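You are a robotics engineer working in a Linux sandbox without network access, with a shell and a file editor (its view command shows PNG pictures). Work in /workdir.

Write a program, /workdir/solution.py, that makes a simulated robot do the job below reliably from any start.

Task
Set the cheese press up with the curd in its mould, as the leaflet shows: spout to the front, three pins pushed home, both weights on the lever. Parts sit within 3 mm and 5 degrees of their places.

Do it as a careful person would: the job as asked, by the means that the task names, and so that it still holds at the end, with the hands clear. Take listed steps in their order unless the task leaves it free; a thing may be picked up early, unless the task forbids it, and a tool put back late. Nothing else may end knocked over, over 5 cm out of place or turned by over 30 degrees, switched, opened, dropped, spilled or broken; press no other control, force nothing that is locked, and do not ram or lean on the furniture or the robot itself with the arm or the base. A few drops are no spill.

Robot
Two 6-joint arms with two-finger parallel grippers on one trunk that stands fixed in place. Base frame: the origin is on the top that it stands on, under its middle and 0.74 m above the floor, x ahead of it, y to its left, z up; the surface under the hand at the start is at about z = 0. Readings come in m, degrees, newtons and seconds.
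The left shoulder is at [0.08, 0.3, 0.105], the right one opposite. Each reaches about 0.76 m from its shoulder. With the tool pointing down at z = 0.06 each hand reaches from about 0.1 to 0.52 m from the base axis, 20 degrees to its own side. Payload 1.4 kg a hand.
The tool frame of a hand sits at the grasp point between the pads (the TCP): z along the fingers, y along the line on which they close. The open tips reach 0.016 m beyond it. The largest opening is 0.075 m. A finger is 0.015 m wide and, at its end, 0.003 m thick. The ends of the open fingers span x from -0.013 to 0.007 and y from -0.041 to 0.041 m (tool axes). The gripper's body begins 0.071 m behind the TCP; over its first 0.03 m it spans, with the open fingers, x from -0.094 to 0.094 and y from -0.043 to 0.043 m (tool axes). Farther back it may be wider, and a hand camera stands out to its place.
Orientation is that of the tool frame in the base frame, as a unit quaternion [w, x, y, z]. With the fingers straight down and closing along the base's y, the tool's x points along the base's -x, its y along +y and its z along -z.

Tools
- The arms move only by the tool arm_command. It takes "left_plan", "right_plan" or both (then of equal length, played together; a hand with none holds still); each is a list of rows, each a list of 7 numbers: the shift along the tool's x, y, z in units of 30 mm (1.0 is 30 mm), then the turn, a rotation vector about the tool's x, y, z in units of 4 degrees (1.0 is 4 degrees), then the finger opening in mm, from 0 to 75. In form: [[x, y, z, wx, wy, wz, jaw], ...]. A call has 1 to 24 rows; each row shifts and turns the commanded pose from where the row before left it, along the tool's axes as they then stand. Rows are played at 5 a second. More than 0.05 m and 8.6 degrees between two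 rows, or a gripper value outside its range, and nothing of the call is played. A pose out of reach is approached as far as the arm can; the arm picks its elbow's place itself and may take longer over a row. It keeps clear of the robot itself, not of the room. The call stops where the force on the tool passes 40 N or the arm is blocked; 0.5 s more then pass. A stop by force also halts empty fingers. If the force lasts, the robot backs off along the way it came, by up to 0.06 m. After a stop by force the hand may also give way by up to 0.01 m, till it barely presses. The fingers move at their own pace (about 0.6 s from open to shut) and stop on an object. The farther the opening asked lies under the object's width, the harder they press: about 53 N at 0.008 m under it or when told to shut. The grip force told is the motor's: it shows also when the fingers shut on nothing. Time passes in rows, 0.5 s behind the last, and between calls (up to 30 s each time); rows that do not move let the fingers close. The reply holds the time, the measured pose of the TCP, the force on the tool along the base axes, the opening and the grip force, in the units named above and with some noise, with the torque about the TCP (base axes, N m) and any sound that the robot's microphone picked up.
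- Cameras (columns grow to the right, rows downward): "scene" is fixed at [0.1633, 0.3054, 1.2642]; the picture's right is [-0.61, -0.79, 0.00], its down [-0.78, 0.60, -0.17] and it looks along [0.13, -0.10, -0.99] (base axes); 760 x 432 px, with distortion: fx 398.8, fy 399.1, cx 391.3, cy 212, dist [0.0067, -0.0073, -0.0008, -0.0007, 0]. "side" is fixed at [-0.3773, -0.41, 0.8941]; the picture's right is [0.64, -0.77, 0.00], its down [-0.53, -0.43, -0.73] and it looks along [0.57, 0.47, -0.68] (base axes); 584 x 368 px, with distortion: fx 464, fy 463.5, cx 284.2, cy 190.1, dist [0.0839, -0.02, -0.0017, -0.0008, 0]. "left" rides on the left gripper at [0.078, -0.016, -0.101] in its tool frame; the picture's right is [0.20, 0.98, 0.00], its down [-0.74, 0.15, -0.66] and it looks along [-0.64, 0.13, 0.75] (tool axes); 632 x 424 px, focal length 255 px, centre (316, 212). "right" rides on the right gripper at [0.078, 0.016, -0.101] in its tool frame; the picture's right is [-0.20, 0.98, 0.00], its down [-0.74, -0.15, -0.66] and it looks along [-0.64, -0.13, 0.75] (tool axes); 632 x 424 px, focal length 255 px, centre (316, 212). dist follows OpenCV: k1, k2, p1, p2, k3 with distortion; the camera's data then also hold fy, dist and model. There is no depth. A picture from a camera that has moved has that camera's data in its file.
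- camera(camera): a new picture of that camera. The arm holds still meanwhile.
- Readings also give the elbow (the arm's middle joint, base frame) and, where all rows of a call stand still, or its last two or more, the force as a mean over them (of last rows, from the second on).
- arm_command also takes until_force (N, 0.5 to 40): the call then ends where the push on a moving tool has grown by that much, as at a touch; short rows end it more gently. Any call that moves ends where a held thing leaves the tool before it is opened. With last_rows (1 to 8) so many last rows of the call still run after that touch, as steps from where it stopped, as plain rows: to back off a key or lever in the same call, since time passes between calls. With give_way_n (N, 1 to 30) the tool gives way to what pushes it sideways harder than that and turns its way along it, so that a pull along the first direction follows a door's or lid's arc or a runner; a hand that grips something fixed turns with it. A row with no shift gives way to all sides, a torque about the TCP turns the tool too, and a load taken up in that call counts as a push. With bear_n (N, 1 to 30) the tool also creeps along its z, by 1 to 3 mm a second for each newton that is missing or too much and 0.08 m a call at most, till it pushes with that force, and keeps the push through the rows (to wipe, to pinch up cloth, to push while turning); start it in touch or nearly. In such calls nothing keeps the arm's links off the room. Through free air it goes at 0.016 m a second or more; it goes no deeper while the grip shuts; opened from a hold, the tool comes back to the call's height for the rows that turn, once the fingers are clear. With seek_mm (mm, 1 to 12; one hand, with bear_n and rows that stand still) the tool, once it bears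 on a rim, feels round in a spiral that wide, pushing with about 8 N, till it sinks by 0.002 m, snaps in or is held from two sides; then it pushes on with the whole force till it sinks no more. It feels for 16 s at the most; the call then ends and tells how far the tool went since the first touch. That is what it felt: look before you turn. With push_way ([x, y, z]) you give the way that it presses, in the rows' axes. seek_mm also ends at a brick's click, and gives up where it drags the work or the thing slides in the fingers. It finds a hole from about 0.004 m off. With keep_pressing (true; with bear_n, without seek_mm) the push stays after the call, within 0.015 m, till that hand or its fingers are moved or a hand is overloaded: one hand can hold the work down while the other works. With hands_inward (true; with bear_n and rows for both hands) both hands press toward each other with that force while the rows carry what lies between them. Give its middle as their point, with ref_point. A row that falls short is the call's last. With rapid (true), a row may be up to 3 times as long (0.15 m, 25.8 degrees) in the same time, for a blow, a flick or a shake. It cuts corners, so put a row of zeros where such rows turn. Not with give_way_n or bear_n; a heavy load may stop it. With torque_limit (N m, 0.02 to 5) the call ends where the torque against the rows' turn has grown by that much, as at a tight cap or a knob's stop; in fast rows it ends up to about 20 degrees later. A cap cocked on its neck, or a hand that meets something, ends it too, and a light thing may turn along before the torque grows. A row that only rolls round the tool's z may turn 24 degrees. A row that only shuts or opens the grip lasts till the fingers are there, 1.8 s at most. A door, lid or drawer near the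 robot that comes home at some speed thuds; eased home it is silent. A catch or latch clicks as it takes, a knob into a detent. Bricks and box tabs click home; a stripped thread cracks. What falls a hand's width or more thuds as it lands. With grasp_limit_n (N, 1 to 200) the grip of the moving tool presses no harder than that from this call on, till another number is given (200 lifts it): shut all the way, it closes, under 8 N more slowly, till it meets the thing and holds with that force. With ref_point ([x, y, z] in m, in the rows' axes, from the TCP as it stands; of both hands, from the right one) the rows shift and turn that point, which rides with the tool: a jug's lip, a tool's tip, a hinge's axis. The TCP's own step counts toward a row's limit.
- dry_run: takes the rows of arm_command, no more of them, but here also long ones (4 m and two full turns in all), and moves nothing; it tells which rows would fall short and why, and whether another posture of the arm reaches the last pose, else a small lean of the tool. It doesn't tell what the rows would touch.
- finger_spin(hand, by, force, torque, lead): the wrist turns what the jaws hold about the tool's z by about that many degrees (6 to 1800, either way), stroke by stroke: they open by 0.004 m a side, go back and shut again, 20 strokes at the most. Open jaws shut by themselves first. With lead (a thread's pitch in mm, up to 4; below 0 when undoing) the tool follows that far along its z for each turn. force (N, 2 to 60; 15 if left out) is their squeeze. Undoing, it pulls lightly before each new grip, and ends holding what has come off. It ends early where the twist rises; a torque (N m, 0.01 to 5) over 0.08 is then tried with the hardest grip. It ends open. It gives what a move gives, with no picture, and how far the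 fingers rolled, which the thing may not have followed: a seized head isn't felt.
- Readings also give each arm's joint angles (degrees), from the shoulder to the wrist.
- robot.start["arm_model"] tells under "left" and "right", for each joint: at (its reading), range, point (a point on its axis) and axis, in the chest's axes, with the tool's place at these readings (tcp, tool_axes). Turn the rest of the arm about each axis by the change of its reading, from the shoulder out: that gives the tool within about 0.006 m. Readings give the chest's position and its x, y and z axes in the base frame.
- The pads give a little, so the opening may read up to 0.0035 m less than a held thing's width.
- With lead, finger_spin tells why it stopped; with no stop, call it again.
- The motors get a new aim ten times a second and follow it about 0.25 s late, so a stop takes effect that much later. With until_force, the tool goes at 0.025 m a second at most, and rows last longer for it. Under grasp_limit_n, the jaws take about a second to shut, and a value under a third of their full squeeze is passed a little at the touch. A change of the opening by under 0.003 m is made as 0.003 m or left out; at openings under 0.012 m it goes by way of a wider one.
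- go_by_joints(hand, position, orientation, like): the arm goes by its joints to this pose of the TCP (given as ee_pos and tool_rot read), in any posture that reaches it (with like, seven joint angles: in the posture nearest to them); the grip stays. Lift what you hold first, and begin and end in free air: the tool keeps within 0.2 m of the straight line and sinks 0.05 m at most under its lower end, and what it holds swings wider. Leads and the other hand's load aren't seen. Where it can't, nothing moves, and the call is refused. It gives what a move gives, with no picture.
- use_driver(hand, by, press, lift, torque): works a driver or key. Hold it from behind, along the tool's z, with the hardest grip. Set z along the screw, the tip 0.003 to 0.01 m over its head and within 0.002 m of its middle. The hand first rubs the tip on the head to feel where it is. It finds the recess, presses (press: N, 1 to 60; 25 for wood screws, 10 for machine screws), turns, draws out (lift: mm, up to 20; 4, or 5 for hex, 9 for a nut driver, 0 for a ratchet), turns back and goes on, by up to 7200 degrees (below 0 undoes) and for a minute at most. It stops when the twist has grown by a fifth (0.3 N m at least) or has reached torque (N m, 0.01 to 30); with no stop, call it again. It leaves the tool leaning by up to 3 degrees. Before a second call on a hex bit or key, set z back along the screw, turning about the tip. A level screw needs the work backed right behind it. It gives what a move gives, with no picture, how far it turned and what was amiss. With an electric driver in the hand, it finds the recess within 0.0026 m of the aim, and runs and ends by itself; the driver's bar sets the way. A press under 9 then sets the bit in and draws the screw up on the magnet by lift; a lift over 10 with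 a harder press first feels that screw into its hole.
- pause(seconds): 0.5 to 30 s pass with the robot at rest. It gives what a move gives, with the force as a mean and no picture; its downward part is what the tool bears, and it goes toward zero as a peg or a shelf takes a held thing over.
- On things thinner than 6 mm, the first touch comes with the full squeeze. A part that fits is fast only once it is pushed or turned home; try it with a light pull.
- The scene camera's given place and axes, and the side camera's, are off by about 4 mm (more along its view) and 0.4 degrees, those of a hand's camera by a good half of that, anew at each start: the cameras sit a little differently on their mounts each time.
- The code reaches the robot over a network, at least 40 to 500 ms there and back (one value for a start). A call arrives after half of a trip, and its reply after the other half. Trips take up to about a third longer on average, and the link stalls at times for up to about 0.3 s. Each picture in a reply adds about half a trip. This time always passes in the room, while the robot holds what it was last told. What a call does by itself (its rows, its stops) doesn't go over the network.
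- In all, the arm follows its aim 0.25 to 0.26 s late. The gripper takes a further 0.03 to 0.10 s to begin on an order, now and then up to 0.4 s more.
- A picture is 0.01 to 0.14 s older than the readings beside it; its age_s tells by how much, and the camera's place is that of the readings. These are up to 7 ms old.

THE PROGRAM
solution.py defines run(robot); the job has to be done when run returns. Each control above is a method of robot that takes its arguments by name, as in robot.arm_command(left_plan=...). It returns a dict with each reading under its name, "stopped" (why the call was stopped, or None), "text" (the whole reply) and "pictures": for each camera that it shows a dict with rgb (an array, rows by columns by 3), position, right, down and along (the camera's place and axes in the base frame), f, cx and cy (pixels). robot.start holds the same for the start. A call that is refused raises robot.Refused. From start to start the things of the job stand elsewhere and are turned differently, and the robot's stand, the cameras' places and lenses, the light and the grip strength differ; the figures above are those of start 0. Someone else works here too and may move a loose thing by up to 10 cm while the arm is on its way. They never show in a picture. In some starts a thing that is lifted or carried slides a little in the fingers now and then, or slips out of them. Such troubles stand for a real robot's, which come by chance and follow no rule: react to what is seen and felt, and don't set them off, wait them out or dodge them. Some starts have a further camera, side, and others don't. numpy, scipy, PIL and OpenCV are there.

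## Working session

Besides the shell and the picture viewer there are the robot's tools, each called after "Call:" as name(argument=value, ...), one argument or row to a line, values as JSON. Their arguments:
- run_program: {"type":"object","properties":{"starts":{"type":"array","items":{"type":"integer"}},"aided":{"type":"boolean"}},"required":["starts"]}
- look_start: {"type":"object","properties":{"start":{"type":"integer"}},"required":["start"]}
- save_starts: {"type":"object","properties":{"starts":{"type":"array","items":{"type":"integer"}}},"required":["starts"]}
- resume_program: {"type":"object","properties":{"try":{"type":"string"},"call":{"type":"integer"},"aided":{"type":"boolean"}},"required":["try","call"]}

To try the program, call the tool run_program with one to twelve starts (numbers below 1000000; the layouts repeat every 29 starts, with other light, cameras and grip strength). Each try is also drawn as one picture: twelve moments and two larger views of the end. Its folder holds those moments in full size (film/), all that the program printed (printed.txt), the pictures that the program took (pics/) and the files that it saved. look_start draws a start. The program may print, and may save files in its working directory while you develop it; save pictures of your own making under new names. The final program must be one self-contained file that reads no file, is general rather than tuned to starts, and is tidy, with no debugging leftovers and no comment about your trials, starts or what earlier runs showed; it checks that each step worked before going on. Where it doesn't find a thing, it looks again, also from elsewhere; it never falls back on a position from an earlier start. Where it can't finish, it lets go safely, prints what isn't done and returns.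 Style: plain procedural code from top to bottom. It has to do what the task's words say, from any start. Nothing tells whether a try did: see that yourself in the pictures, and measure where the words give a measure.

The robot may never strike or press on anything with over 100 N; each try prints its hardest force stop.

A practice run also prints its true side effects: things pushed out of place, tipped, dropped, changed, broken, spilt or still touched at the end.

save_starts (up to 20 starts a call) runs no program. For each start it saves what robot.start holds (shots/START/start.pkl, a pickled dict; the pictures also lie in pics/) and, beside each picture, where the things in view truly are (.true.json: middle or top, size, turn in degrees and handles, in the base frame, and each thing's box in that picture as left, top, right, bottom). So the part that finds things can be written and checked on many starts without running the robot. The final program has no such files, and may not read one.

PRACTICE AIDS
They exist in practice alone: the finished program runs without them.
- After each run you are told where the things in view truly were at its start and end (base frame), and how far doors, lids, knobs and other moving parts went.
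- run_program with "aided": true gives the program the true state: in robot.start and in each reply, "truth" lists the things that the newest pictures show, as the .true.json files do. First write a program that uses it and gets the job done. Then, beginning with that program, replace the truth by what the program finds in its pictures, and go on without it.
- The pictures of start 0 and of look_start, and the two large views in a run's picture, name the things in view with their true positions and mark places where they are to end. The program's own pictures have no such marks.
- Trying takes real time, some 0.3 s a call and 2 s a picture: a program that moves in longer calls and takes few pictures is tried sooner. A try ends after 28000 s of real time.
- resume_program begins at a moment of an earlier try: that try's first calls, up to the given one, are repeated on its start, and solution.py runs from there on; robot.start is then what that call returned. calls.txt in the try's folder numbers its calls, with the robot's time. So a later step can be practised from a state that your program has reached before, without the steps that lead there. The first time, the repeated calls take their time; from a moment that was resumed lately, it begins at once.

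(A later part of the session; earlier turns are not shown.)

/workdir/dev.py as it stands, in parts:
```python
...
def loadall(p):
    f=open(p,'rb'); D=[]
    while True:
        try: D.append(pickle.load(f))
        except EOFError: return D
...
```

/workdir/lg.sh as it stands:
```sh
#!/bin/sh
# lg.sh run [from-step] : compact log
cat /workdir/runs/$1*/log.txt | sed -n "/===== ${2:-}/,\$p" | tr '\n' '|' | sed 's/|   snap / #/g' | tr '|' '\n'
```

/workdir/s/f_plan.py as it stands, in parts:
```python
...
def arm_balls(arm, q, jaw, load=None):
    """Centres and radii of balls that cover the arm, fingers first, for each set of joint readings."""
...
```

```bash
cd /workdir; cat s/d_vision.py; cat ed.py vs.py; ./lg.sh 028_start8 'left pin' | sed -n '1,/===== plunger/p' | cut -c1-170 | grep -v '^travel\|^withdraw' | head -150
```

```text
# ---------------------------------------------------------------- fitting shapes to pictures

def make_view(picture):
    U, _, V = np.linalg.svd(np.array([picture['right'], picture['down'], picture['along']], float).T)
    smooth = cv2.GaussianBlur(picture['rgb'].astype(np.float32) / 255, (0, 0), 0.6)
    return {'T': pose(picture['position'], U @ V), 'f': np.array([picture['f'], picture.get('fy', picture['f'])]),
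            'c': np.array([picture['cx'], picture['cy']]) - 0.5, 'dist': np.array(picture.get('dist', np.zeros(5))),
            'lab': cv2.cvtColor(smooth, cv2.COLOR_RGB2Lab), 'size': smooth.shape[1::-1], 'arms': []}


def pixels(view, Y):
    """Where points, given in the camera's own frame, show in its picture."""
    z = np.maximum(Y[..., 2], 1e-3)
    x, y = Y[..., 0] / z, Y[..., 1] / z
    if view['dist'].any():
        k1, k2, p1, p2, k3 = view['dist']
        r = np.minimum(x * x + y * y, 2.0)
        d = 1 + r * (k1 + r * (k2 + r * k3))
        x, y = x * d + 2 * p1 * x * y + p2 * (r + 2 * x * x), y * d + p1 * (r + 2 * y * y) + 2 * p2 * x * y
    return np.stack([x, y], -1) * view['f'] + view['c']


def hidden(eye, X, solids):
    out, D = np.zeros(len(X), bool), X - eye
    for planes in solids:
        b = D @ planes[:, :3].T
        b[np.abs(b) < 1e-9] = 1e-9
        t = -(planes[:, :3] @ eye + planes[:, 3] + 0.6 * MM) / b
        out |= np.where(b < 0, t, 0).max(1).clip(0) < np.where(b > 0, t, 1).min(1).clip(None, 1)
    return out


def contour(E, eye):
    """The edge points as the eye sees them, their outward normals, and which are outline and which a crease."""
    along, ray = E[:, 3:6], E[:, 0:3] - eye
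    across = ray - along * np.sum(ray * along, -1, keepdims=True)
    distance = np.linalg.norm(across, axis=-1, keepdims=True)
    u, mean = across / distance, E[:, 6:9] + E[:, 9:12]
    out = np.cross(along, u)
    out *= np.where(np.sum(out * mean, -1, keepdims=True) < 0, -1, 1)
    k = np.minimum(E[:, 12:13] / distance, 0.9)
    out = out * np.sqrt(1 - k * k) - u * k
    face1, face2 = np.sum(E[:, 6:9] * u, -1), np.sum(E[:, 9:12] * u, -1)
    outline = (E[:, 13] == FLANK) | ((E[:, 13] != NOOK) & (face1 * face2 < 0))
    crease = np.isin(E[:, 13], (CREASE, NOOK)) & (face1 < -0.15) & (face2 < -0.15)
    return E[:, 0:3] + E[:, 12:13] * np.where(crease[..., None], unit(mean), out), out, outline, crease


def soft(x):
    return np.clip(0.5 + x, 0, 1)


def likeness(lab, stuff):
    """How well colours suit materials, from 0 to 1. Hues are taken relative to lightness, so that shade changes little."""
    L = lab[..., 0]
    red, yellow = lab[..., 1] / (L + 16), lab[..., 2] / (L + 16)
    return np.select([stuff == WOOD, stuff == RED, stuff == GREEN, stuff == BLACK, (stuff == PALE) | (stuff == CREAM)],
                     [(soft((yellow - 0.06) / 0.07) + soft((yellow + 0.14) / 0.1)) / 2 * soft((1.3 * np.abs(yellow) + 0.1 - red) / 0.12),
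                      soft((red - 0.16) / 0.12) * soft((red - 0.9 * yellow - 0.03) / 0.12),
                      soft((-red - 0.15) / 0.1), soft((32 - L) / 10) * soft((lab[..., 2] + 14) / 6) * soft((8 - lab[..., 2]) / 6),
                      soft((L - 30) / 15) * soft((yellow + 0.27) / 0.08)], 1.0)


def visible_edges(view, camera, form, blockers, nearest=0.02):
    """The shape's edge points that a camera can see: their places, pixels, normals in the picture, and how fast they move along those."""
    E, eye, back = form['edges'], camera[:3, 3], inv(camera)
    X, out, outline, crease = contour(E, eye)
    Y = place(back, X)
    uv = pixels(view, Y)
    seen = np.flatnonzero((outline | crease) & (Y[:, 2] > nearest) & (uv > 4).all(1) & (uv < np.subtract(view['size'], 5)).all(1))
    lift = outline * (0.4 * MM + 0.42 * E[:, 12] * (E[:, 13] != FLANK))
    seen = seen[~hidden(eye, X[seen] + out[seen] * lift[seen, None], form['solids'])]
    seen = seen[np.unique(uv[seen] // 2 @ (1, 1000), return_index=True)[1]]
    seen = seen[~hidden(eye, X[seen], blockers)]
    slopes = np.stack([pixels(view, Y[seen] + 1e-5 * back[:3, k]) - uv[seen] for k in range(3)], -1) / 1e-5
    normal = unit(np.einsum('nij,nj->ni', slopes, E[seen, 3:6]))[:, ::-1] * (-1, 1)
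    normal *= np.where(np.einsum('ni,nij,nj->n', normal, slopes, out[seen]) < 0, -1, 1)[:, None]
    stride = np.maximum(0.1 / Y[seen, 2:], 1)
    return {'X': X[seen], 'uv': uv[seen], 'normal': normal * stride, 'slope': np.einsum('ni,nij->nj', normal / stride, slopes),
            'stuff': E[seen, 14:15], 'outline': outline[seen, None]}


def probe(view, camera, form, blockers, reach):
    """Colour profiles across each visible edge point of the shape, reach steps to either side.
    A step is a pixel, or more where the edge is very near the camera."""
    e = visible_edges(view, camera, form, blockers, 0.015 + 0.001 * reach)
    if len(e['X']) < 3:
        return None
    d, normal = np.arange(-2 * reach - 5, 2 * reach + 6) * 0.5, e['normal'][:, None]
    grids = [(e['uv'][:, None] + d[:, None] * normal + s * normal[..., ::-1] * (1, -1)).astype(np.float32) for s in (-1, 0, 1)]
    profile = sum(cv2.remap(view['lab'], g, None, cv2.INTER_CUBIC, borderMode=cv2.BORDER_REPLICATE) for g in grids) / 3
    step = np.linalg.norm((profile[:, 7:-3] - profile[:, 3:-7]) * (0.7, 1, 1), axis=2)
    like = np.maximum(likeness(profile[:, 1:-9], e['stuff']), likeness(profile[:, 9:-1], e['stuff']) * ~e['outline'])
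    return dict(e, step=step, like=like, d=d[5:-5])


def nearest_edges(found, expected, width):
    """For each profile, the place and the strength of the best edge near the expected place."""
    g = found['step']
    mid = g[:, 1:-1]
    where = found['d'][1:-1] + 0.25 * (g[:, :-2] - g[:, 2:]) / np.minimum(g[:, :-2] - 2 * mid + g[:, 2:], -1e-6)
    power = mid / (mid + 10) * found['like'][:, 1:-1] * ((mid >= g[:, :-2]) & (mid > g[:, 2:]) & (mid > 3))
    best = np.arange(len(g)), np.argmax(power / (1 + ((where - expected[:, None]) / width) ** 2), 1)
    return where[best], power[best]


def rough_step(found, J):
    """The step that brings most edge points onto edges, by a random search that narrows down."""
    rng = np.random.default_rng(0)
    pick = rng.permutation(len(J))[:260]
    J, g, like = J[pick], found['step'][pick], found['like'][pick]
    n, k = g.shape[1], J.shape[1]
    power = np.zeros(g.shape, np.float32)
    power[:, 1:-1] = (np.maximum(g - 2, 0) / (g + 8) * like)[:, 1:-1] * ((g[:, 1:-1] >= g[:, :-2]) & (g[:, 1:-1] > g[:, 2:]))
    root = np.linalg.cholesky(inv(J.T @ J / len(J) + np.eye(k)))
    width = max(1.5, np.sqrt(np.mean(np.sum(J * J, 1))) / 4)
    tried = np.vstack([np.zeros(k), rng.normal(size=(1500, k))])
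    while True:
        S = power.copy()
        for s in range(1, min(int(3 * width), n - 1) + 1):
            fade = np.float32(np.exp(-0.28 * (s / width) ** 2))
            S[:, s:] = np.maximum(S[:, s:], power[:, :-s] * fade)
            S[:, :-s] = np.maximum(S[:, :-s], power[:, s:] * fade)
        S[:, 0] = S[:, -1] = 0
        cells = np.clip(np.rint(2 * tried @ J.T).astype(int) + n // 2, 0, n - 1) + np.arange(len(J)) * n
        best = tried[np.argsort(0.004 * np.sum(tried ** 2, 1) - S.ravel()[cells].mean(1))[:30]]
        if width <= 1:
            return best[0]
        tried = np.vstack([best, best[rng.integers(0, 30, 600)] + rng.normal(size=(600, k)) @ root.T * width * 0.45])
        width *= 0.75


def align(views, form, blockers, about, basis, reaches):
    """The rigid move of a shape that fits it to the pictures. The basis holds its one-sigma twists about a point."""
    k = basis.shape[1]
    z = np.zeros(k)
    for reach in reaches:
        move = nudged(np.eye(4), basis @ z, about)
        back = inv(move)
        probes = [probe(view, back @ view['T'], form, [planes @ move for planes in blockers + view['arms']], reach) for view in views]
        probes = [p for p in probes if p]
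        if not probes:
            return {'move': np.eye(4), 'share': 0.0, 'count': 0, 'visible': 0, 'info': np.eye(k)}
        found = dict({key: np.concatenate([p[key] for p in probes]) for key in ('X', 'slope', 'step', 'like')}, d=probes[0]['d'])
        J = np.c_[found['slope'] @ back[:3, :3], np.cross(found['X'] - about, found['slope']) @ back[:3, :3]] @ basis
        step = rough_step(found, J) if reach > 6 else np.zeros(k)
        for width in (2.0, 1.2, 0.8, 0.8) if reach > 3 else (1.0, 0.7, 0.6, 0.6):
            where, power = nearest_edges(found, J @ step, 1.5 * width)
            miss = where - J @ step
            weight = 2 * power / (1 + (miss / width) ** 2) ** 2
            info = (J.T * weight) @ J + np.eye(k)
            step = step + np.linalg.solve(info, J.T @ (weight * miss) - z - step)
        z = z + step
    good = (np.abs(miss) < 1) & (power > 0.15)
    return {'move': nudged(np.eye(4), basis @ z, about), 'share': good.mean(), 'count': good.sum(), 'visible': len(good), 'info': info}


def finger_shape(gap):
    """The two fingers at this opening (mm) and the gripper's body, in the tool frame."""
    tip = [(6.1, 0, 14.3), (6.1, 2.55, 14.3), (-5.8, 0, 14.8), (-5.8, 2.55, 14.8)]
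    knee = [(7, 0, -13), (7, 6.65, -13), (-26.6, 0, -13), (-26.6, 3, -13)]
    root = [(7, 2.4, -45.8), (7, 20.3, -45.8), (-56.8, 2.4, -45.8), (-56.8, 12, -45.8)]
    foot = [(7, 3, -68), (7, 25, -68), (7, 25, -54), (-90, 3, -68), (-90, 18, -68)]
    parts = [shape(solids=[solid(slab(-94, 6, -45, 45, -66) + slab(-94, 6, -45, 45, -200))])]
    for s in (1, -1):
        for k, corners in enumerate((tip + knee, knee + root, root + foot)):
            part = hull((np.array(corners) + (0, gap / 2, 0)) * (1, s, 1), BLACK)
            upright = np.abs(part['edges'][:, 5]) > 0.5
            parts.append(dict(part, edges=part['edges'][(k < 2) & (upright | (part['edges'][:, 2] > 0.01))]))
    return join(*parts)


def sub(p,old,new,n=1):
    p='/workdir/'+p; t=open(p).read(); assert t.count(old)>=1,(p,old[:60]); assert n==0 or t.count(old)==n,(p,t.count(old),old[:60]); open(p,'w').write(t.replace(old,new))
def func(p,name,new):
    import re
    p='/workdir/'+p; t=open(p).read(); a=t.index('def '+name+'('); m=re.search(r'\n\n\n(?=\S)|\n\n*\Z',t[a:]); open(p,'w').write(t[:a]+new.strip('\n')+t[a+m.start():])
# view snaps: python3 vs.py out run scale cols n1 n2 ...  (crops round the fitted thing)
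exec(open('dev.py').read())
def load_snap(run,n):
    d,items,others=pickle.load(open(glob.glob(f'/workdir/runs/{run}*/snap{n:03d}.pkl')[0],'rb'))
    d['lab']=cv2.cvtColor(cv2.GaussianBlur(d['rgb'].astype(np.float32)/255,(0,0),0.6),cv2.COLOR_RGB2Lab); d.setdefault('arms',d.get('fingers')); d['size']=d['rgb'].shape[1::-1]; return d,items,others
def tile(v,items,others,size=420,pad=25,flip=True,bare=False):
    forms=[shifted(KINDS[k]['shape'],T) for k,T in items]; bl=[p for k,T in others for p in shifted(KINDS[k]['shape'],T)['solids']]
    Y=place(inv(v['T']),np.vstack([f['edges'][:,:3] for f in forms])); uv=pixels(v,Y[Y[:,2]>0.02]); H,W=v['rgb'].shape[:2]
    uv=np.clip(uv,0,(W,H)); c=(uv.max(0)+uv.min(0))/2; r=max(min((uv.max(0)-uv.min(0)).max()/2+pad,H/2),20); c=np.clip(c,r,np.array([W,H])-r); s=size/(2*r)
    M=np.array([[s,0,(r-c[0])*s],[0,s,(r-c[1])*s]]); im=cv2.warpAffine((255*(v['rgb'][...,::-1]/255.)**0.7).astype(np.uint8),M,(size,size),flags=cv2.INTER_CUBIC)
    for f in forms if not bare else ():
        pr=probe(v,v['T'],f,bl+v['arms'],3)
        if pr is None: continue
        w,p=nearest_edges(pr,np.zeros(len(pr['X'])),1.0); good=(abs(w)<1)&(p>0.15)
        for q,g in zip(pr['uv'],good): cv2.circle(im,tuple(((q*s+M[:,2])*16).astype(int)),20,(0,255,0) if g else (0,0,255),-1,cv2.LINE_AA,4)
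    return im[::-1,::-1].copy() if flip and not v['dist'].any() else im
def sheet(out,ims,cols):
    while len(ims)%cols: ims.append(np.zeros_like(ims[0]))
    cv2.imwrite(out,np.vstack([np.hstack(ims[i:i+cols]) for i in range(0,len(ims),cols)]))
if __name__=='__main__':
    out,run,size,cols=sys.argv[1],sys.argv[2],int(sys.argv[3]),int(sys.argv[4]); ims=[]
    for n in sys.argv[5:]:
        im=tile(*load_snap(run,int(n.strip('b'))),size,bare='b' in n); cv2.putText(im,n,(4,18),0,0.6,(0,255,255),2); ims.append(im)
    sheet(out,ims,cols)
===== left pin
call 361
grip pin right 0.47 False 20.00 [-30.8 0.0 11.6]
found 0.93 94 [1.5 -1.5 -0.4 0.1 -0.0 -0.1] E[12.7 -1.3 -0.1 y-0.5] #164
near 0.83 180 [-0.1 0.1 0.3 0.1 -0.0 0.2] E[12.6 -1.3 0.1 y-0.3]
shut 15.20 50.20 [-0.4 -0.1 -0.2 0.0 -0.0 -0.0]
in hand 0.84 80 15.20 [-0.9 -0.3 -0.7 0.2 -0.2 -0.2] E[12.8 -0.6 0.1 y-0.1] #165
sight right 0.89 124 3.99 [0.5 -0.1 -0.0 0.3 0.2 0.0]
in hand 0.87 82 15.20 [-0.9 -0.0 1.0 0.1 -0.2 0.1] E[12.9 0.4 -0.3 y-0.3] #166
sight right 0.89 125 3.85 [0.2 -0.2 0.3 0.1 0.1 -0.0]
in hand 0.85 81 15.20 [0.0 0.0 -0.1 -0.0 0.0 -0.0] E[12.7 0.5 -0.4 y-0.3] #167
sight right 0.90 137 3.85 [0.9 -0.2 0.2 -0.0 0.0 -0.1]
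in hand 0.72 76 15.20 [2.3 0.3 -2.1 -0.0 0.6 -0.1] E[14.2 -0.3 2.0 y-0.3] #168
line up 50.47 3.00 [-0.1 -0.5 2.5 0.2 -0.4 0.1]
sight right 0.91 133 3.84 [-0.3 0.0 0.1 -0.0 0.0 -0.0]
in hand 0.87 83 15.20 [-2.6 -0.5 2.5 0.1 -0.7 0.0] E[13.1 0.0 -0.8 y-0.3] #169
line up 53.57 5.55 [0.2 -0.2 -4.8 0.1 0.7 0.1]
sight right 0.91 141 3.85 [-0.1 0.3 -0.2 -0.0 0.0 0.1]
in hand 0.76 79 15.20 [1.2 0.2 -1.3 -0.1 0.3 0.0] E[13.1 0.1 1.1 y-0.7] #170
line up 50.55 4.17 [-0.1 -0.9 3.6 -0.0 -0.4 -0.3]
sight right 0.90 137 3.84 [0.5 -0.1 0.0 0.0 0.0 -0.1]
in hand 0.74 77 15.20 [1.2 0.2 -1.1 0.0 0.2 -0.1] E[14.7 -0.3 2.3 y0.0] #171
line up 51.95 2.05 [-0.0 -0.7 1.9 -0.0 -0.1 0.4]
feed 43.50 44.08 2.01 [-0.0 -1.0 1.7 0.0 -0.1 0.1] [-0.5 3.7 2.9] None
sight right 0.90 149 3.83 [0.4 0.1 -0.0 -0.1 -0.0 -0.1]
in hand 0.73 69 15.20 [-0.8 -0.1 0.7 0.0 -0.2 0.0] E[13.8 -0.9 1.0 y-0.2] #172
entered 43.90 1.28
feed 33.90 36.04 1.40 [-0.0 -0.6 1.1 0.1 -0.2 0.1] [-0.8 -1.2 0.5] None
feed 25.04 27.07 1.37 [-0.0 -0.4 1.3 0.2 -0.1 0.2] [-0.4 -2.6 -1.9] None
feed 16.07 17.82 0.72 [-0.0 0.0 0.7 0.1 -0.0 0.1] [-1.2 -5.2 -2.5] None
feed 6.82 8.89 1.63 [-0.0 0.2 1.6 -0.0 -0.0 0.1] [-1.0 -2.7 -1.3] None
feed -2.11 0.36 1.10 [0.0 -0.6 0.9 -0.0 0.1 0.1] [-0.5 2.5 2.7] None
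feed -3 0.21 1.55 [0.0 -0.6 1.4 -0.0 0.2 0.1] [-1.9 -2.3 -1.2] None
feed -6.21 -0.01 1.63 [0.1 -0.8 1.4 0.1 0.7 0.2] [-4.5 -2.5 -0.9] None
feed -9.19 -0.58 1.50 [0.2 -0.9 1.1 -0.0 1.1 0.3] [-6.5 -3.0 1.1] None
feed -10.58 -0.88 1.32 [0.3 -0.8 1.1 0.2 1.4 -0.0] [-9.3 -5.2 0.0] None
sight right 0.74 135 3.84 [1.3 -1.6 1.4 0.0 -0.5 -0.2]
in hand 0.43 13 15.20 [-0.3 -0.0 0.7 -0.1 -0.0 -0.1] E[14.3 0.3 -1.8 y-0.3] #173
pushed 9 -0.60 None
sight right 0.91 155 3.83 [-1.7 0.5 1.4 0.2 -0.0 0.1]
in hand 0.64 16 15.20 [0.0 -0.2 0.0 0.1 -0.0 0.2] E[13.3 -0.1 -2.5 y-0.3] #174
release -0.65 3.18
sight right 0.86 182 3.80 [-0.0 -0.7 0.0 0.4 0.1 -0.0]
seated left pin 0.97 6.51 0.78 E[13.3 1.0 -6.0 y-0.3] #175
view from left 120 2.47
sight left 0.77 101 3.86 [0.1 -0.7 1.0 -0.0 0.0 0.1]
seated left pin 0.97 5.00 1.84 E[13.2 0.7 -4.5 y-0.7] #176
SETBACK the left pin is not in its seat
grip pin left 0.82 False 35.00 [-33.3 0.0 11.6]
found 0.86 43 [2.6 -1.0 2.8 -0.1 0.7 0.3] E[15.7 -0.3 -1.6 y-0.4] #177
near 0.92 125 [-2.1 0.1 1.9 0.1 0.1 0.3] E[13.7 -0.2 0.3 y-0.1]
shut 14.90 50.20 [-0.2 0.1 -0.7 -0.2 0.0 0.1]
in hand 0.89 42 14.90 [-0.1 0.0 0.5 0.1 0.2 -0.0] E[13.7 0.1 0.2 y0.0] #178
sight left 0.95 209 3.60 [1.3 0.6 -0.4 0.1 -0.0 0.2]
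in hand 0.85 40 14.90 [0.0 0.0 -0.1 -0.0 -0.0 0.0] E[12.5 -0.5 0.6 y-0.2] #179
view from right 42 3.83
sight left 0.96 210 3.55 [-0.1 0.0 0.1 -0.0 0.0 -0.0]
sight right 0.84 266 3.82 [0.7 0.8 -0.8 -0.2 0.1 0.1]
in hand 0.77 84 14.90 [-0.9 0.1 1.4 -0.1 -0.2 -0.1] E[14.0 -0.3 0.2 y-0.1] #180 #181
feed -3 -0.96 1.33 [0.1 0.4 -0.9 -0.0 0.4 -0.2] [-2.3 0.3 0.7] None
feed -5.04 -1.22 1.82 [0.2 0.6 -0.9 0.1 0.7 -0.3] [-5.3 1.2 1.2] None
feed -6.82 -1.27 2.18 [0.2 0.8 -1.1 -0.0 0.9 -0.3] [-6.4 1.6 2.1] None
feed -8.55 -1.19 2.56 [0.3 0.9 -0.9 0.0 1.3 -0.5] [-5.3 0.4 1.3] None
feed -10.37 -1.27 3.35 [0.4 1.2 -1.0 -0.1 1.9 -0.6] [-8.3 0.9 4.4] None
sight left 0.90 192 3.54 [1.2 1.2 -0.5 0.2 -0.0 0.2]
sight right 0.82 259 3.82 [0.2 0.1 -0.1 -0.0 -0.0 -0.0]
in hand 0.82 84 14.90 [-0.2 0.3 0.5 -0.1 -0.5 -0.2] E[13.6 0.1 -0.8 y-0.9] #182 #183
pushed 9 -0.90 None
sight left 0.88 190 3.55 [-0.9 -0.8 0.1 -0.1 0.0 -0.2]
sight right 0.84 264 3.82 [0.1 -0.1 -0.1 -0.0 0.0 -0.0]
in hand 0.77 79 14.90 [-0.1 0.1 0.4 0.1 -0.4 -0.1] E[14.7 0.5 -0.4 y-0.5] #184 #185
release -1.01 1.04
sight left 0.95 252 3.56 [-0.8 -0.8 0.9 -0.1 0.1 -0.1]
sight right 0.89 288 3.82 [-0.1 -0.1 0.2 0.0 0.0 -0.0]
seated left pin 0.82 1.12 0.44 E[12.6 0.0 0.5 y-0.6] #186 #187
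===== right pin
call 450
grip pin right 0.66 False 25.00 [-31.6 0.0 12.0]
found 0.93 99 [-0.8 -1.1 -0.9 -0.0 -0.1 0.6] E[10.9 -2.6 -0.7 y-0.4] #188
near 0.65 135 [0.4 0.1 -0.3 -0.0 -0.1 0.4] E[11.3 -2.5 -1.0 y0.0]
shut 15.20 50.50 [-0.5 -0.6 -0.2 -0.4 0.0 -0.2]
in hand 0.79 56 15.20 [-1.0 -0.8 -1.0 0.1 0.4 -0.3] E[12.3 -2.1 -0.8 y-0.0] #189
sight right 0.96 350 3.63 [0.6 0.2 -0.4 -0.1 -0.1 0.2]
in hand 0.85 57 15.20 [0.2 0.3 0.7 0.3 -0.9 0.7] E[12.9 -1.0 -0.8 y-1.2] #190
view from left 19 2.92
sight right 0.96 358 3.58 [0.2 -0.2 -0.1 0.0 -0.0 0.0]
sight left 0.90 308 3.84 [1.0 0.2 -0.4 0.2 -0.0 -0.1]
in hand 0.76 123 15.20 [0.5 0.3 -2.1 -0.2 0.6 0.1] E[11.2 -0.5 0.5 y-1.2] #191 #192
sight right 0.96 344 3.58 [0.9 -0.6 -0.3 -0.0 -0.0 -0.3]
sight left 0.88 292 3.84 [0.5 0.3 0.1 -0.0 0.0 0.0]
in hand 0.83 137 15.20 [0.1 -0.1 -0.1 -0.1 -0.1 0.1] E[11.8 -0.4 1.1 y-1.1] #193 #194
line up 53.50 2.05 [0.0 1.6 -0.1 0.4 0.1 0.3]
sight right 0.95 343 3.58 [-0.8 0.6 0.3 -0.0 -0.0 0.2]
sight left 0.90 313 3.84 [0.1 0.1 0.1 -0.0 0.0 -0.0]
in hand 0.81 131 15.20 [-0.1 0.0 0.1 -0.1 0.0 0.0] E[12.1 -0.2 1.3 y-0.5] #195 #196
line up 52.25 0.93 [-0.0 -0.0 -0.9 0.4 -0.1 -0.1]
sight right 0.95 340 3.58 [-0.3 -0.1 0.0 0.0 0.0 0.0]
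sight left 0.88 304 3.84 [0.1 0.1 0.0 -0.0 0.0 -0.0]
in hand 0.87 136 15.20 [0.1 -0.1 -0.1 -0.1 0.1 -0.0] E[11.4 0.0 1.4 y-1.3] #197 #198
line up 52.88 0.33 [-0.0 0.2 0.1 0.1 -0.1 0.1]
feed 43.50 47.74 1.27 [0.1 -1.0 0.7 -0.1 0.9 0.2] [-1.4 2.1 4.7] None
feed 39.26 47.62 2.20 [0.3 -1.8 1.2 -0.0 1.8 0.5] [-5.4 -0.7 4.6] None
feed 37.62 47.46 2.41 [0.4 -2.0 1.3 -0.0 2.4 0.6] [-6.8 -0.2 3.2] None
sight right 0.94 343 3.58 [1.6 -1.6 -0.7 -0.2 -0.1 -0.4]
sight left 0.90 307 3.84 [0.0 0.1 0.0 -0.0 -0.0 -0.0]
in hand 0.88 137 15.20 [0.3 0.1 -0.2 -0.0 -1.0 0.2] E[10.8 -0.0 1.0 y-0.6] #199 #200
entered 49.46 1.64
sight right 0.94 330 3.58 [-1.9 1.7 0.4 0.2 0.1 0.4]
sight left 0.90 306 3.84 [-0.0 0.0 -0.0 -0.0 -0.0 0.0]
in hand 0.87 139 15.20 [-0.2 -0.1 0.2 -0.1 -0.5 -0.0] E[11.8 -0.3 1.3 y-0.6] #201 #202
line up 51.53 1.34 [-0.1 -0.9 -0.4 -0.3 -0.8 -0.2]
sight right 0.94 337 3.58 [0.4 -0.4 0.1 0.1 -0.0 -0.1]
sight left 0.88 299 3.84 [-0.0 0.1 -0.1 0.0 -0.0 -0.0]
in hand 0.82 131 15.20 [0.1 0.0 -0.0 0.0 -0.0 -0.0] E[11.8 -0.2 1.5 y-1.2] #203 #204
line up 53.49 0.85 [-0.0 -0.1 -0.8 -0.2 -0.1 0.2]
sight right 0.96 341 3.58 [-0.3 0.6 -0.3 -0.0 -0.0 0.1]
sight left 0.87 295 3.84 [-0.1 -0.0 -0.0 -0.0 -0.0 0.0]
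in hand 0.89 148 15.20 [-0.0 -0.1 0.1 -0.1 -0.0 -0.1] E[11.9 0.0 0.9 y-0.6] #205 #206
line up 53.39 0.49 [-0.0 0.3 -0.3 0.3 -0.1 -0.2]
feed 43.50 47.69 1.97 [0.1 -1.7 1.1 0.1 0.9 -0.3] [-4.5 -0.9 1.4] None
feed 39.31 47.56 2.79 [0.3 -2.4 0.6 0.3 1.7 -0.1] [-6.1 -1.8 4.3] None
feed 37.56 47.36 3.07 [0.3 -2.8 0.6 0.1 2.0 0.2] [-7.2 -0.9 5.1] None
sight right 0.94 333 3.58 [2.1 -2.0 -0.6 -0.2 -0.1 -0.5]
sight left 0.89 301 3.84 [-0.0 0.1 -0.1 -0.0 -0.0 -0.0]
in hand 0.88 134 15.20 [0.3 0.1 -0.1 -0.1 -1.1 0.2] E[11.0 -0.5 0.6 y-0.9] #207 #208
entered 49.35 1.07
sight right 0.94 310 3.58 [-1.9 1.4 0.8 0.2 0.1 0.4]
sight left 0.89 305 3.84 [-0.1 -0.1 -0.0 0.0 -0.0 0.0]
in hand 0.80 131 15.20 [-0.1 0.1 0.0 0.1 -0.2 -0.0] E[10.9 -0.4 1.4 y-0.9] #209 #210
line up 50.40 2.28 [-0.0 -0.9 -2.0 -0.5 -0.2 -0.5]
sight right 0.95 343 3.58 [-0.2 0.3 -0.1 0.0 0.0 -0.0]
sight left 0.89 300 3.84 [-0.0 0.1 -0.0 -0.0 -0.0 -0.0]
in hand 0.81 134 15.20 [0.2 0.0 -0.1 -0.0 -0.2 0.0] E[11.5 0.1 0.7 y-1.3] #211 #212
line up 52.78 0.64 [-0.0 0.3 0.5 0.1 -0.0 0.1]
sight right 0.95 335 3.58 [0.2 -0.0 0.1 -0.0 0.0 -0.0]
sight left 0.88 298 3.84 [0.0 0.0 0.0 -0.0 0.0 -0.0]
in hand 0.82 136 15.20 [-0.2 -0.0 0.3 0.0 0.0 -0.0] E[11.2 -0.5 1.4 y-1.3] #213 #214
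line up 53.09 0.92 [0.0 -0.3 -0.8 -0.1 0.1 0.1]
sight right 0.93 325 3.58 [-0.3 0.1 0.3 -0.0 -0.0 0.1]
sight left 0.88 300 3.84 [-0.0 0.0 -0.0 -0.0 -0.0 -0.0]
in hand 0.82 136 15.20 [0.2 0.1 -0.3 -0.0 -0.0 0.1] E[11.6 0.1 1.0 y-0.6] #215 #216
line up 52.76 0.57 [-0.0 0.4 -0.4 0.0 -0.2 -0.2]
feed 43.50 48.04 1.34 [0.1 -1.0 0.3 -0.1 0.6 -0.2] [-5.0 -0.7 2.8] None
feed 38.96 47.66 1.88 [0.2 -1.6 1.0 -0.0 1.4 0.2] [-6.3 -1.3 3.1] None
feed 37.66 47.51 2.27 [0.3 -2.0 1.0 -0.0 2.0 0.3] [-6.9 -1.1 4.8] None
sight right 0.94 335 3.58 [1.9 -1.8 -0.9 -0.2 -0.0 -0.5]
sight left 0.89 303 3.84 [0.0 -0.0 0.1 -0.0 -0.0 0.0]
in hand 0.82 130 15.20 [0.1 0.1 -0.2 0.1 -0.5 0.1] E[10.9 0.0 1.0 y-0.8] #217 #218
entered 49.45 1.63
sight right 0.93 321 3.58 [-1.2 1.2 0.7 0.2 0.0 0.3]
```

```bash
cd /workdir; export OMP_NUM_THREADS=1; python3 vs.py v/a.png 028_start8 380 4 168 171 175 176 197 198 199 200 && echo ok; ./lg.sh 028_start8 'right pin' | sed -n '1,/===== plunger/p' | grep 'entered\|SETB\|grip\|seated\|release\|pushed\|view from' | cut -c1-150
```

```text
ok
grip pin right 0.66 False 25.00 [-31.6 0.0 12.0]
view from left 19 2.92
entered 49.46 1.64
entered 49.35 1.07
entered 49.45 1.63
entered 49.82 1.60
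entered 49.70 1.87
SETBACK the right pin does not go in
view from left 17 2.88
entered 49.80 1.15
entered 48.91 2.04
entered 43.82 0.79
pushed 9 0.49 None
release 0.63 1.30
seated right pin 0.95 1.46 11.58 E[11.3 -0.6 1.5 y-0.5] #275 #276
view from right 120 1.87
seated right pin 0.74 1.89 5.64 E[12.8 0.9 -0.4 y-1.9] #277
SETBACK the right pin is not in its seat
grip pin right 0.82 False 35.00 [-33.3 0.0 11.6]
view from left 7 4.38
pushed 9 0.45 None
release 0.90 0.47
seated right pin 0.86 0.64 1.44 E[12.8 -0.8 0.1 y-0.2] #287 #288
```

View /workdir/v/a.png

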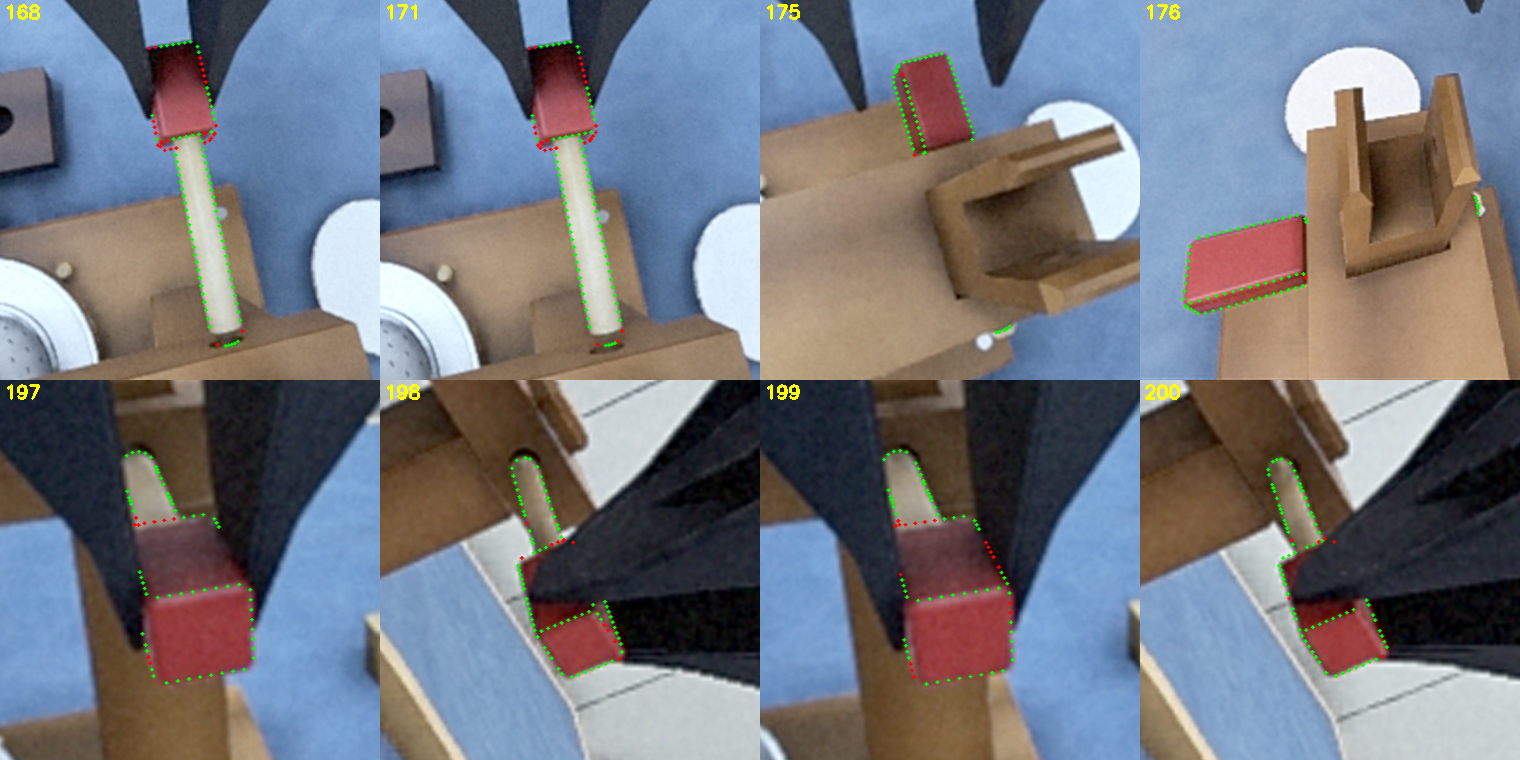

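```bash
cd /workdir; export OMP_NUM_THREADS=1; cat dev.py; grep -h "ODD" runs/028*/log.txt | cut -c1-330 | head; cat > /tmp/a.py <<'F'
exec(open('dev.py').read())
K=loadall('runs/028_start0/k.pkl'); job=pickle.load(open('runs/028_start0/job_left_pin.pkl','rb'))[0]
last={}
for c,st,h,n,qc,q,F,T,s in K:
    last[h]=q
    if c in (497,498,499,500,501):
        A=dict(job['arms']['left'],cal=np.zeros(21),shift=np.eye(4));B=dict(job['arms']['right'],cal=np.zeros(21),shift=np.eye(4))
        (P,r),(Q,s)=arm_balls(A,last['left'],30),arm_balls(B,last['right'],16)
        D=np.linalg.norm(P[:,None]-Q,axis=2)-r[:,None]-s; i,j=np.unravel_index(D.argmin(),D.shape)
        print(c,h,last['left'].round(),last['right'].round(),D.min()*1e3,i-len(r),j-len(s),P[i],Q[j])
F
python3 /tmp/a.py; python3 -c "
import json;print(json.load(open('shots/8/pics/000_scene.true.json')).__repr__()[:500])"
```

```text
MODE='dev'
import glob,pickle,json,time,sys,os
for f in sorted(glob.glob('/workdir/s/*.py')): exec(compile(open(f).read(),f,'exec'))
np.set_printoptions(precision=3,suppress=True,linewidth=170)
def load_truth(s):
    d={}
    for c in('scene','side','left','right'):
        p=f'/workdir/shots/{s}/pics/000_{c}.true.json'
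        if os.path.exists(p):
            tr=json.load(open(p)); tr=tr if isinstance(tr,list) else tr['things']
            for t in tr: d[(t['name'],tuple(t['centre']))]=t
    return list(d.values())
def true_things(tr):
    out=[]
    for t in tr:
        n=t['name']; k=n if n in KINDS else n.split()[-1]
        if k not in KINDS: continue
        c=np.array(t['centre']);c[2]=t['foot_top_z'][0]; a=t['yaw']
        T=pose(t['centre'])@rz(a+90) if k=='pin' else pose(c)@rz(a+90)@at(13,0,0) if k=='tray' else pose(c)@rz(a+90)
        out.append({'kind':k,'T':T,'state':'loose'})
    return out
YP={s:y for y,ss in {.2206:(10,12,20,22,23),.1706:(7,27),.1206:(0,5,6,9,13,15,18,26),.0706:(4,17,19),.0206:(3,8,16,25),-.0794:(11,14,21,28),-.1794:(1,24),-.2794:(2,)}.items() for s in ss}
def draw(view,forms,rgb,s=2,im=None,col=(0,255,0),blockers=()):
    if im is None: im=cv2.resize((255*(rgb[...,::-1]/255.)**0.7).astype(np.uint8),None,fx=s,fy=s,interpolation=cv2.INTER_CUBIC)
    for f in forms:
        pr=probe(view,view['T'],f,list(blockers)+view['arms'],2)
        if pr is None: continue
        for p in pr['uv']: cv2.circle(im,tuple(((p+0.5)*s*16-8).astype(int)),int(16*max(1,s/3)),col,-1,cv2.LINE_AA,4)
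    return im
def rpose(r,h):
    w,x,y,z=r[h+'_tool_rot']; return pose(r[h+'_ee_pos'],Rotation.from_quat([x,y,z,w]).as_matrix())
def start_of(s): return pickle.load(open(f'/workdir/shots/{s}/start.pkl','rb'))
exec(open('/workdir/dbg.py').read())
def loadall(p):
    f=open(p,'rb'); D=[]
    while True:
        try: D.append(pickle.load(f))
        except EOFError: return D
def jac(h,q):
    fr=link_frames(h,q)[6]; return np.stack([offset(link_frames(h,q+1e-3*np.eye(6)[j])[6],fr)/np.radians(1e-3) for j in range(6)],1)
def scat(x,y,title,size=250,c=None):
    im=np.full((size,size,3),255,np.uint8); (x0,x1),(y0,y1)=np.nanpercentile(x,[0.5,99.5]),np.nanpercentile(y,[1,99]); c=np.arange(len(x))/len(x) if c is None else c
    for a,b,k in zip(x,y,c):
        if np.isfinite(a+b): cv2.circle(im,(int((a-x0)/(x1-x0)*(size-10)+5),int(size-5-(b-y0)/(y1-y0)*(size-30))),2,(int(255*(1-k)),60,int(255*k)),-1)
    cv2.putText(im,'%s x%.1f..%.1f y%.2f..%.2f'%(title,x0,x1,y0,y1),(2,12),0,0.38,(0,0,0),1); cv2.rectangle(im,(0,0),(size-1,size-1),(0,0,0)); return im
ODD call 499 left 34.15 3.72 [48.8 34.1 54.2 55.7 93.7 -22.2] left hand out of reach, approached as far as the arm can: row 3 (row 3: the arm would meet the other arm; short by 0.012 m and 1.0 degrees) left joints allow a turn about the tool's z of: [0.0, -140.0]
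ODD call 500 left 114.86 12.03 [48.9 34.2 54.4 55.7 93.7 -22.1] left hand out of reach, approached as far as the arm can: row 1 (row 1: the arm would meet the other arm; short by 0.005 m and 0.0 degrees) left joints allow a turn about the tool's z of: [0.0, -140.0]
ODD call 501 left 242.12 25.24 [48.9 34.2 54.2 55.7 93.7 -22.1] left hand out of reach, approached as far as the arm can: row 1 (row 1: the arm would meet the other arm; short by 0.006 m and 1.0 degrees) left joints allow a turn about the tool's z of: [0.0, -140.0]
ODD call 504 left 280.03 29.33 [48.9 34.1 54.4 55.5 93.7 -22.1] left hand out of reach, approached as far as the arm can: row 1 (row 1: the arm would meet the other arm; short by 0.005 m and 1.0 degrees) left joints allow a turn about the tool's z of: [0.0, -140.0]
ODD call 505 left 360.66 38.02 [48.9 34.1 54.4 55.5 93.7 -22.1] left hand out of reach, approached as far as the arm can: row 1 (row 1: the arm would meet the other arm; short by 0.005 m and 0.0 degrees) left joints allow a turn about the tool's z of: [0.0, -140.0]
ODD call 506 left 480.98 51.36 [48.9 34.1 54.4 55.5 93.7 -22.1] left hand out of reach, approached as far as the arm can: row 1 (row 1: the arm would meet the other arm; short by 0.005 m and 1.0 degrees) left joints allow a turn about the tool's z of: [0.0, -140.0]
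ODD call 509 left 515.84 55.35 [48.9 34.1 54.4 55.5 93.7 -22.1] left hand out of reach, approached as far as the arm can: row 1 (row 1: the arm would meet the other arm; short by 0.005 m and 1.0 degrees) left joints allow a turn about the tool's z of: [0.0, -140.0]
ODD call 510 left 588.96 64.04 [48.9 34.1 54.4 55.5 93.7 -22.1] left hand out of reach, approached as far as the arm can: row 1 (row 1: the arm would meet the other arm; short by 0.005 m and 0.0 degrees) left joints allow a turn about the tool's z of: [0.0, -140.0]
ODD call 511 left 695.26 77.36 [48.9 34.1 54.4 55.5 93.7 -22.1] left hand out of reach, approached as far as the arm can: row 1 (row 1: the arm would meet the other arm; short by 0.005 m and 1.0 degrees) left joints allow a turn about the tool's z of: [0.0, -140.0]
ODD call 514 left 725.42 81.36 [48.9 34.1 54.3 55.5 93.7 -22.1] left hand out of reach, approached as far as the arm can: row 1 (row 1: the arm would meet the other arm; short by 0.005 m and 1.0 degrees) left joints allow a turn about the tool's z of: [0.0, -140.0]
497 left [ 46.  35.  54.  57.  97. -25.] [ 56. -12. 120.   2.  76.  41.] 16.043512018381435 -8 -31 [0.29 0.06 0.38] [0.26 0.03 0.34]
498 left [ 48.  34.  53.  56.  94. -23.] [ 56. -12. 120.   2.  76.  41.] 12.949115676589626 -8 -31 [0.28 0.06 0.39] [0.26 0.03 0.34]
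499 left [ 49.  34.  54.  56.  94. -22.] [ 56. -12. 120.   2.  76.  41.] 5.480292580725178 -8 -31 [0.28 0.05 0.38] [0.26 0.03 0.34]
500 left [ 49.  34.  54.  56.  94. -22.] [ 56. -12. 120.   2.  76.  41.] 4.620064594021239 -8 -31 [0.28 0.05 0.38] [0.26 0.03 0.34]
501 left [ 49.  34.  54.  56.  94. -22.] [ 56. -12. 120.   2.  76.  41.] 4.940307316218768 -8 -31 [0.28 0.05 0.38] [0.26 0.03 0.34]
{'time_s': 0.0, 'things': [{'name': 'steel whey tray', 'centre': [0.252, 0.386, 0.009], 'size': [0.112, 0.138, 0.018], 'yaw': -68.0, 'tilt': 0, 'foot_top_z': [0.0, 0.018], 'box': [236, 234, 287, 294]}, {'name': 'white cheese mould', 'centre': [0.167, 0.142, 0.039], 'size': [0.066, 0.066, 0.078], 'yaw': -60.0, 'tilt': 0, 'foot_top_z': [0.0, 0.078], 'box': [376, 257, 409, 299]}, {'name': 'fresh curd', 'centre': [0.353, 0.233, 0.035], 'size': [0.058, 0.058, 0.058], 'yaw': -77.0, 'tilt': 0, 'foot_to
```

```bash
cd /workdir; export OMP_NUM_THREADS=1; ./lg.sh 028_start0 'curd' | sed -n '1,/===== beam/p' | grep -v '^travel\|^withdraw\|^sight\|^feed' | cut -c1-130 | tail -42;  ./lg.sh 028_start0 'left pin' | grep 'entered\|SETB\|grip\|seated\|release\|pushed\|view from' | cut -c1-150
```

```text
===== follower
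call 200
grip follower left 1.00 False 20.00 [0.0 3.8 34.3]
found 0.84 122 [3.0 -2.3 1.0 -0.2 0.0 -0.1] E[8.5 -1.1 1.0] #84
near 0.74 214 [0.4 -0.7 -0.8 -0.1 0.3 -0.0] E[9.0 -1.8 0.1]
shut 26.60 53.30 [-1.4 0.5 -0.3 0.1 -0.0 0.2]
in hand 0.70 90 26.60 [-2.0 0.6 -0.4 -0.2 -0.7 0.0] E[9.1 -2.0 0.5] #85
onto 0.46 68 [-0.6 2.2 0.0 0.0 -0.0 0.0] E[4.6 2.7 -4.5] #86
in hand 0.72 92 26.20 [0.5 -0.1 -0.8 0.1 0.4 -0.0] E[8.0 2.6 0.6] #87
view from right 69 3.98
onto 0.60 175 [-0.1 -0.3 0.1 0.0 0.0 -0.0] E[5.2 0.2 -4.4] #88 #89
in hand 0.75 185 26.20 [0.0 -0.1 -0.2 -0.1 0.2 0.1] E[6.8 2.6 0.7] #90 #91
onto 0.60 174 [-0.3 -0.3 0.2 -0.0 0.0 -0.0] E[4.9 -0.1 -4.2] #92 #93
in hand 0.64 157 26.20 [-0.6 -0.2 -0.5 -0.7 0.3 0.3] E[7.7 2.8 1.2] #94 #95
line up 22.43 1.25 [0.7 0.7 0.0 0.6 -0.1 0.1]
onto 0.59 172 [-0.3 -0.1 0.1 -0.0 0.0 -0.0] E[5.6 -0.2 -4.1] #96 #97
in hand 0.70 174 26.60 [0.5 0.3 0.3 0.7 -0.4 -0.3] E[8.2 2.8 0.6] #98 #99
line up 22.71 0.51 [0.5 0.2 -0.0 -1.0 0.2 -0.3]
onto 0.62 194 [-0.4 -0.2 0.3 0.0 0.0 -0.0] E[5.2 -0.4 -3.8] #100 #101
in hand 0.59 108 26.60 [-0.1 -1.0 0.2 -0.7 0.5 0.4] E[7.3 2.1 0.7] #102 #103
entered 12.45 1.11
onto 0.52 185 [-0.2 -0.0 0.1 0.0 0.0 -0.0] E[5.0 -0.5 -3.6] #104 #105
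in hand 0.40 42 26.60 [1.2 0.6 0.2 -0.1 -0.0 -0.0] E[6.7 3.5 0.0] #106 #107
SETBACK the follower is not in the fingers as it was taken
in hand 0.50 30 26.60 [1.1 0.7 0.4 -0.1 -0.1 -0.1] E[6.9 3.3 -0.2] #108
onto 0.33 59 [0.7 2.2 0.0 -0.0 0.0 0.0] E[5.8 1.8 -3.6] #109
in hand 0.51 31 26.60 [0.0 -0.0 -0.0 -0.0 0.0 0.0] E[6.9 3.5 -0.1] #110
view from right 47 4.89
onto 0.50 157 [0.5 -0.2 0.3 0.0 0.0 -0.0] E[5.6 -0.6 -3.4] #111 #112
in hand 0.45 45 26.60 [-0.3 0.0 0.3 -0.2 0.0 0.1] E[7.3 3.3 -0.3] #113 #114
onto 0.54 168 [-0.1 -0.5 0.3 0.0 0.0 -0.0] E[5.9 -0.0 -3.4] #115 #116
in hand 0.46 53 26.60 [2.7 -0.2 -1.0 0.7 -5.4 -0.1] E[6.6 3.0 0.1] #117 #118
line up 2.50 2.42 [-1.7 2.9 -0.3 -3.2 -4.1 0.3]
onto 0.48 150 [0.1 0.3 -0.2 0.0 -0.0 -0.0] E[6.0 0.3 -3.5] #119 #120
in hand 0.44 48 26.60 [-0.8 0.3 0.9 -0.0 -0.1 -0.0] E[7.1 2.5 -0.0] #121 #122
line up 2.37 1.16 [1.0 0.5 -0.0 -0.0 -0.0 0.1]
onto 0.48 152 [-0.5 0.0 -0.1 -0.0 -0.0 0.0] E[5.5 -0.0 -3.5] #123 #124
in hand 0.42 41 26.60 [-0.4 0.3 0.2 -0.1 -0.2 -0.0] E[7.1 2.8 -0.1] #125 #126
release 1.29 1.33
onto 0.47 161 [0.5 -0.1 -0.0 0.0 0.0 -0.0] E[6.4 -0.1 -2.4] #127 #128
seated follower 0.71 1.96 1.71 E[7.4 2.8 0.7] #129 #130
===== beam
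grip pin left 0.63 False 35.00 [-33.3 0.0 11.6]
view from right 55 2.88
entered 48.71 1.67
entered 48.95 1.50
entered 50.17 2.83
entered 49.76 1.27
entered 49.99 5.56
SETBACK the left pin does not go in
SETBACK no free way for the left arm
SETBACK the left arm has not kept to its way
SETBACK the left arm has not kept to its way
SETBACK the left arm has not kept to its way
SETBACK the left arm has not kept to its way
SETBACK the left arm has not kept to its way
```

```bash
cd /workdir; export OMP_NUM_THREADS=1; python3 vs.py v/a.png 028_start8 300 5 273 274 275 276 277 273b 274b 275b 276b 277b && echo ok;  ./lg.sh 028_start8 'right pin' | sed -n '1,/===== plunger/p' | grep -B14 -A3 'seated right pin 0.95' | cut -c1-120 | grep -v ^sight
```

```text
ok
feed -3 0.45 1.71 [0.1 -1.3 1.2 0.0 0.6 -0.3] [-2.5 1.5 5.0] None
feed -6.45 0.21 2.05 [0.2 -1.3 1.6 0.2 1.4 -0.3] [-4.7 -1.0 0.5] None
feed -9.66 0.04 2.08 [0.4 -1.4 1.5 0.3 2.1 -0.3] [-5.9 -0.7 1.9] None
in hand 0.86 75 14.90 [0.3 -0.3 0.2 0.2 0.4 -0.1] E[11.8 -1.2 0.2 y-1.6] #271 #272
pushed 9 0.49 None
in hand 0.86 76 14.90 [-0.1 0.1 0.1 0.0 0.3 -0.0] E[11.7 -1.2 -0.2 y-0.7] #273 #274
release 0.63 1.30
withdraw 2 [11.0 13.9 17.0 28.7]
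seated right pin 0.95 1.46 11.58 E[11.3 -0.6 1.5 y-0.5] #275 #276
travel left 28.00 7 74 0
view from right 120 1.87
travel right 28.00 6 50 0
```

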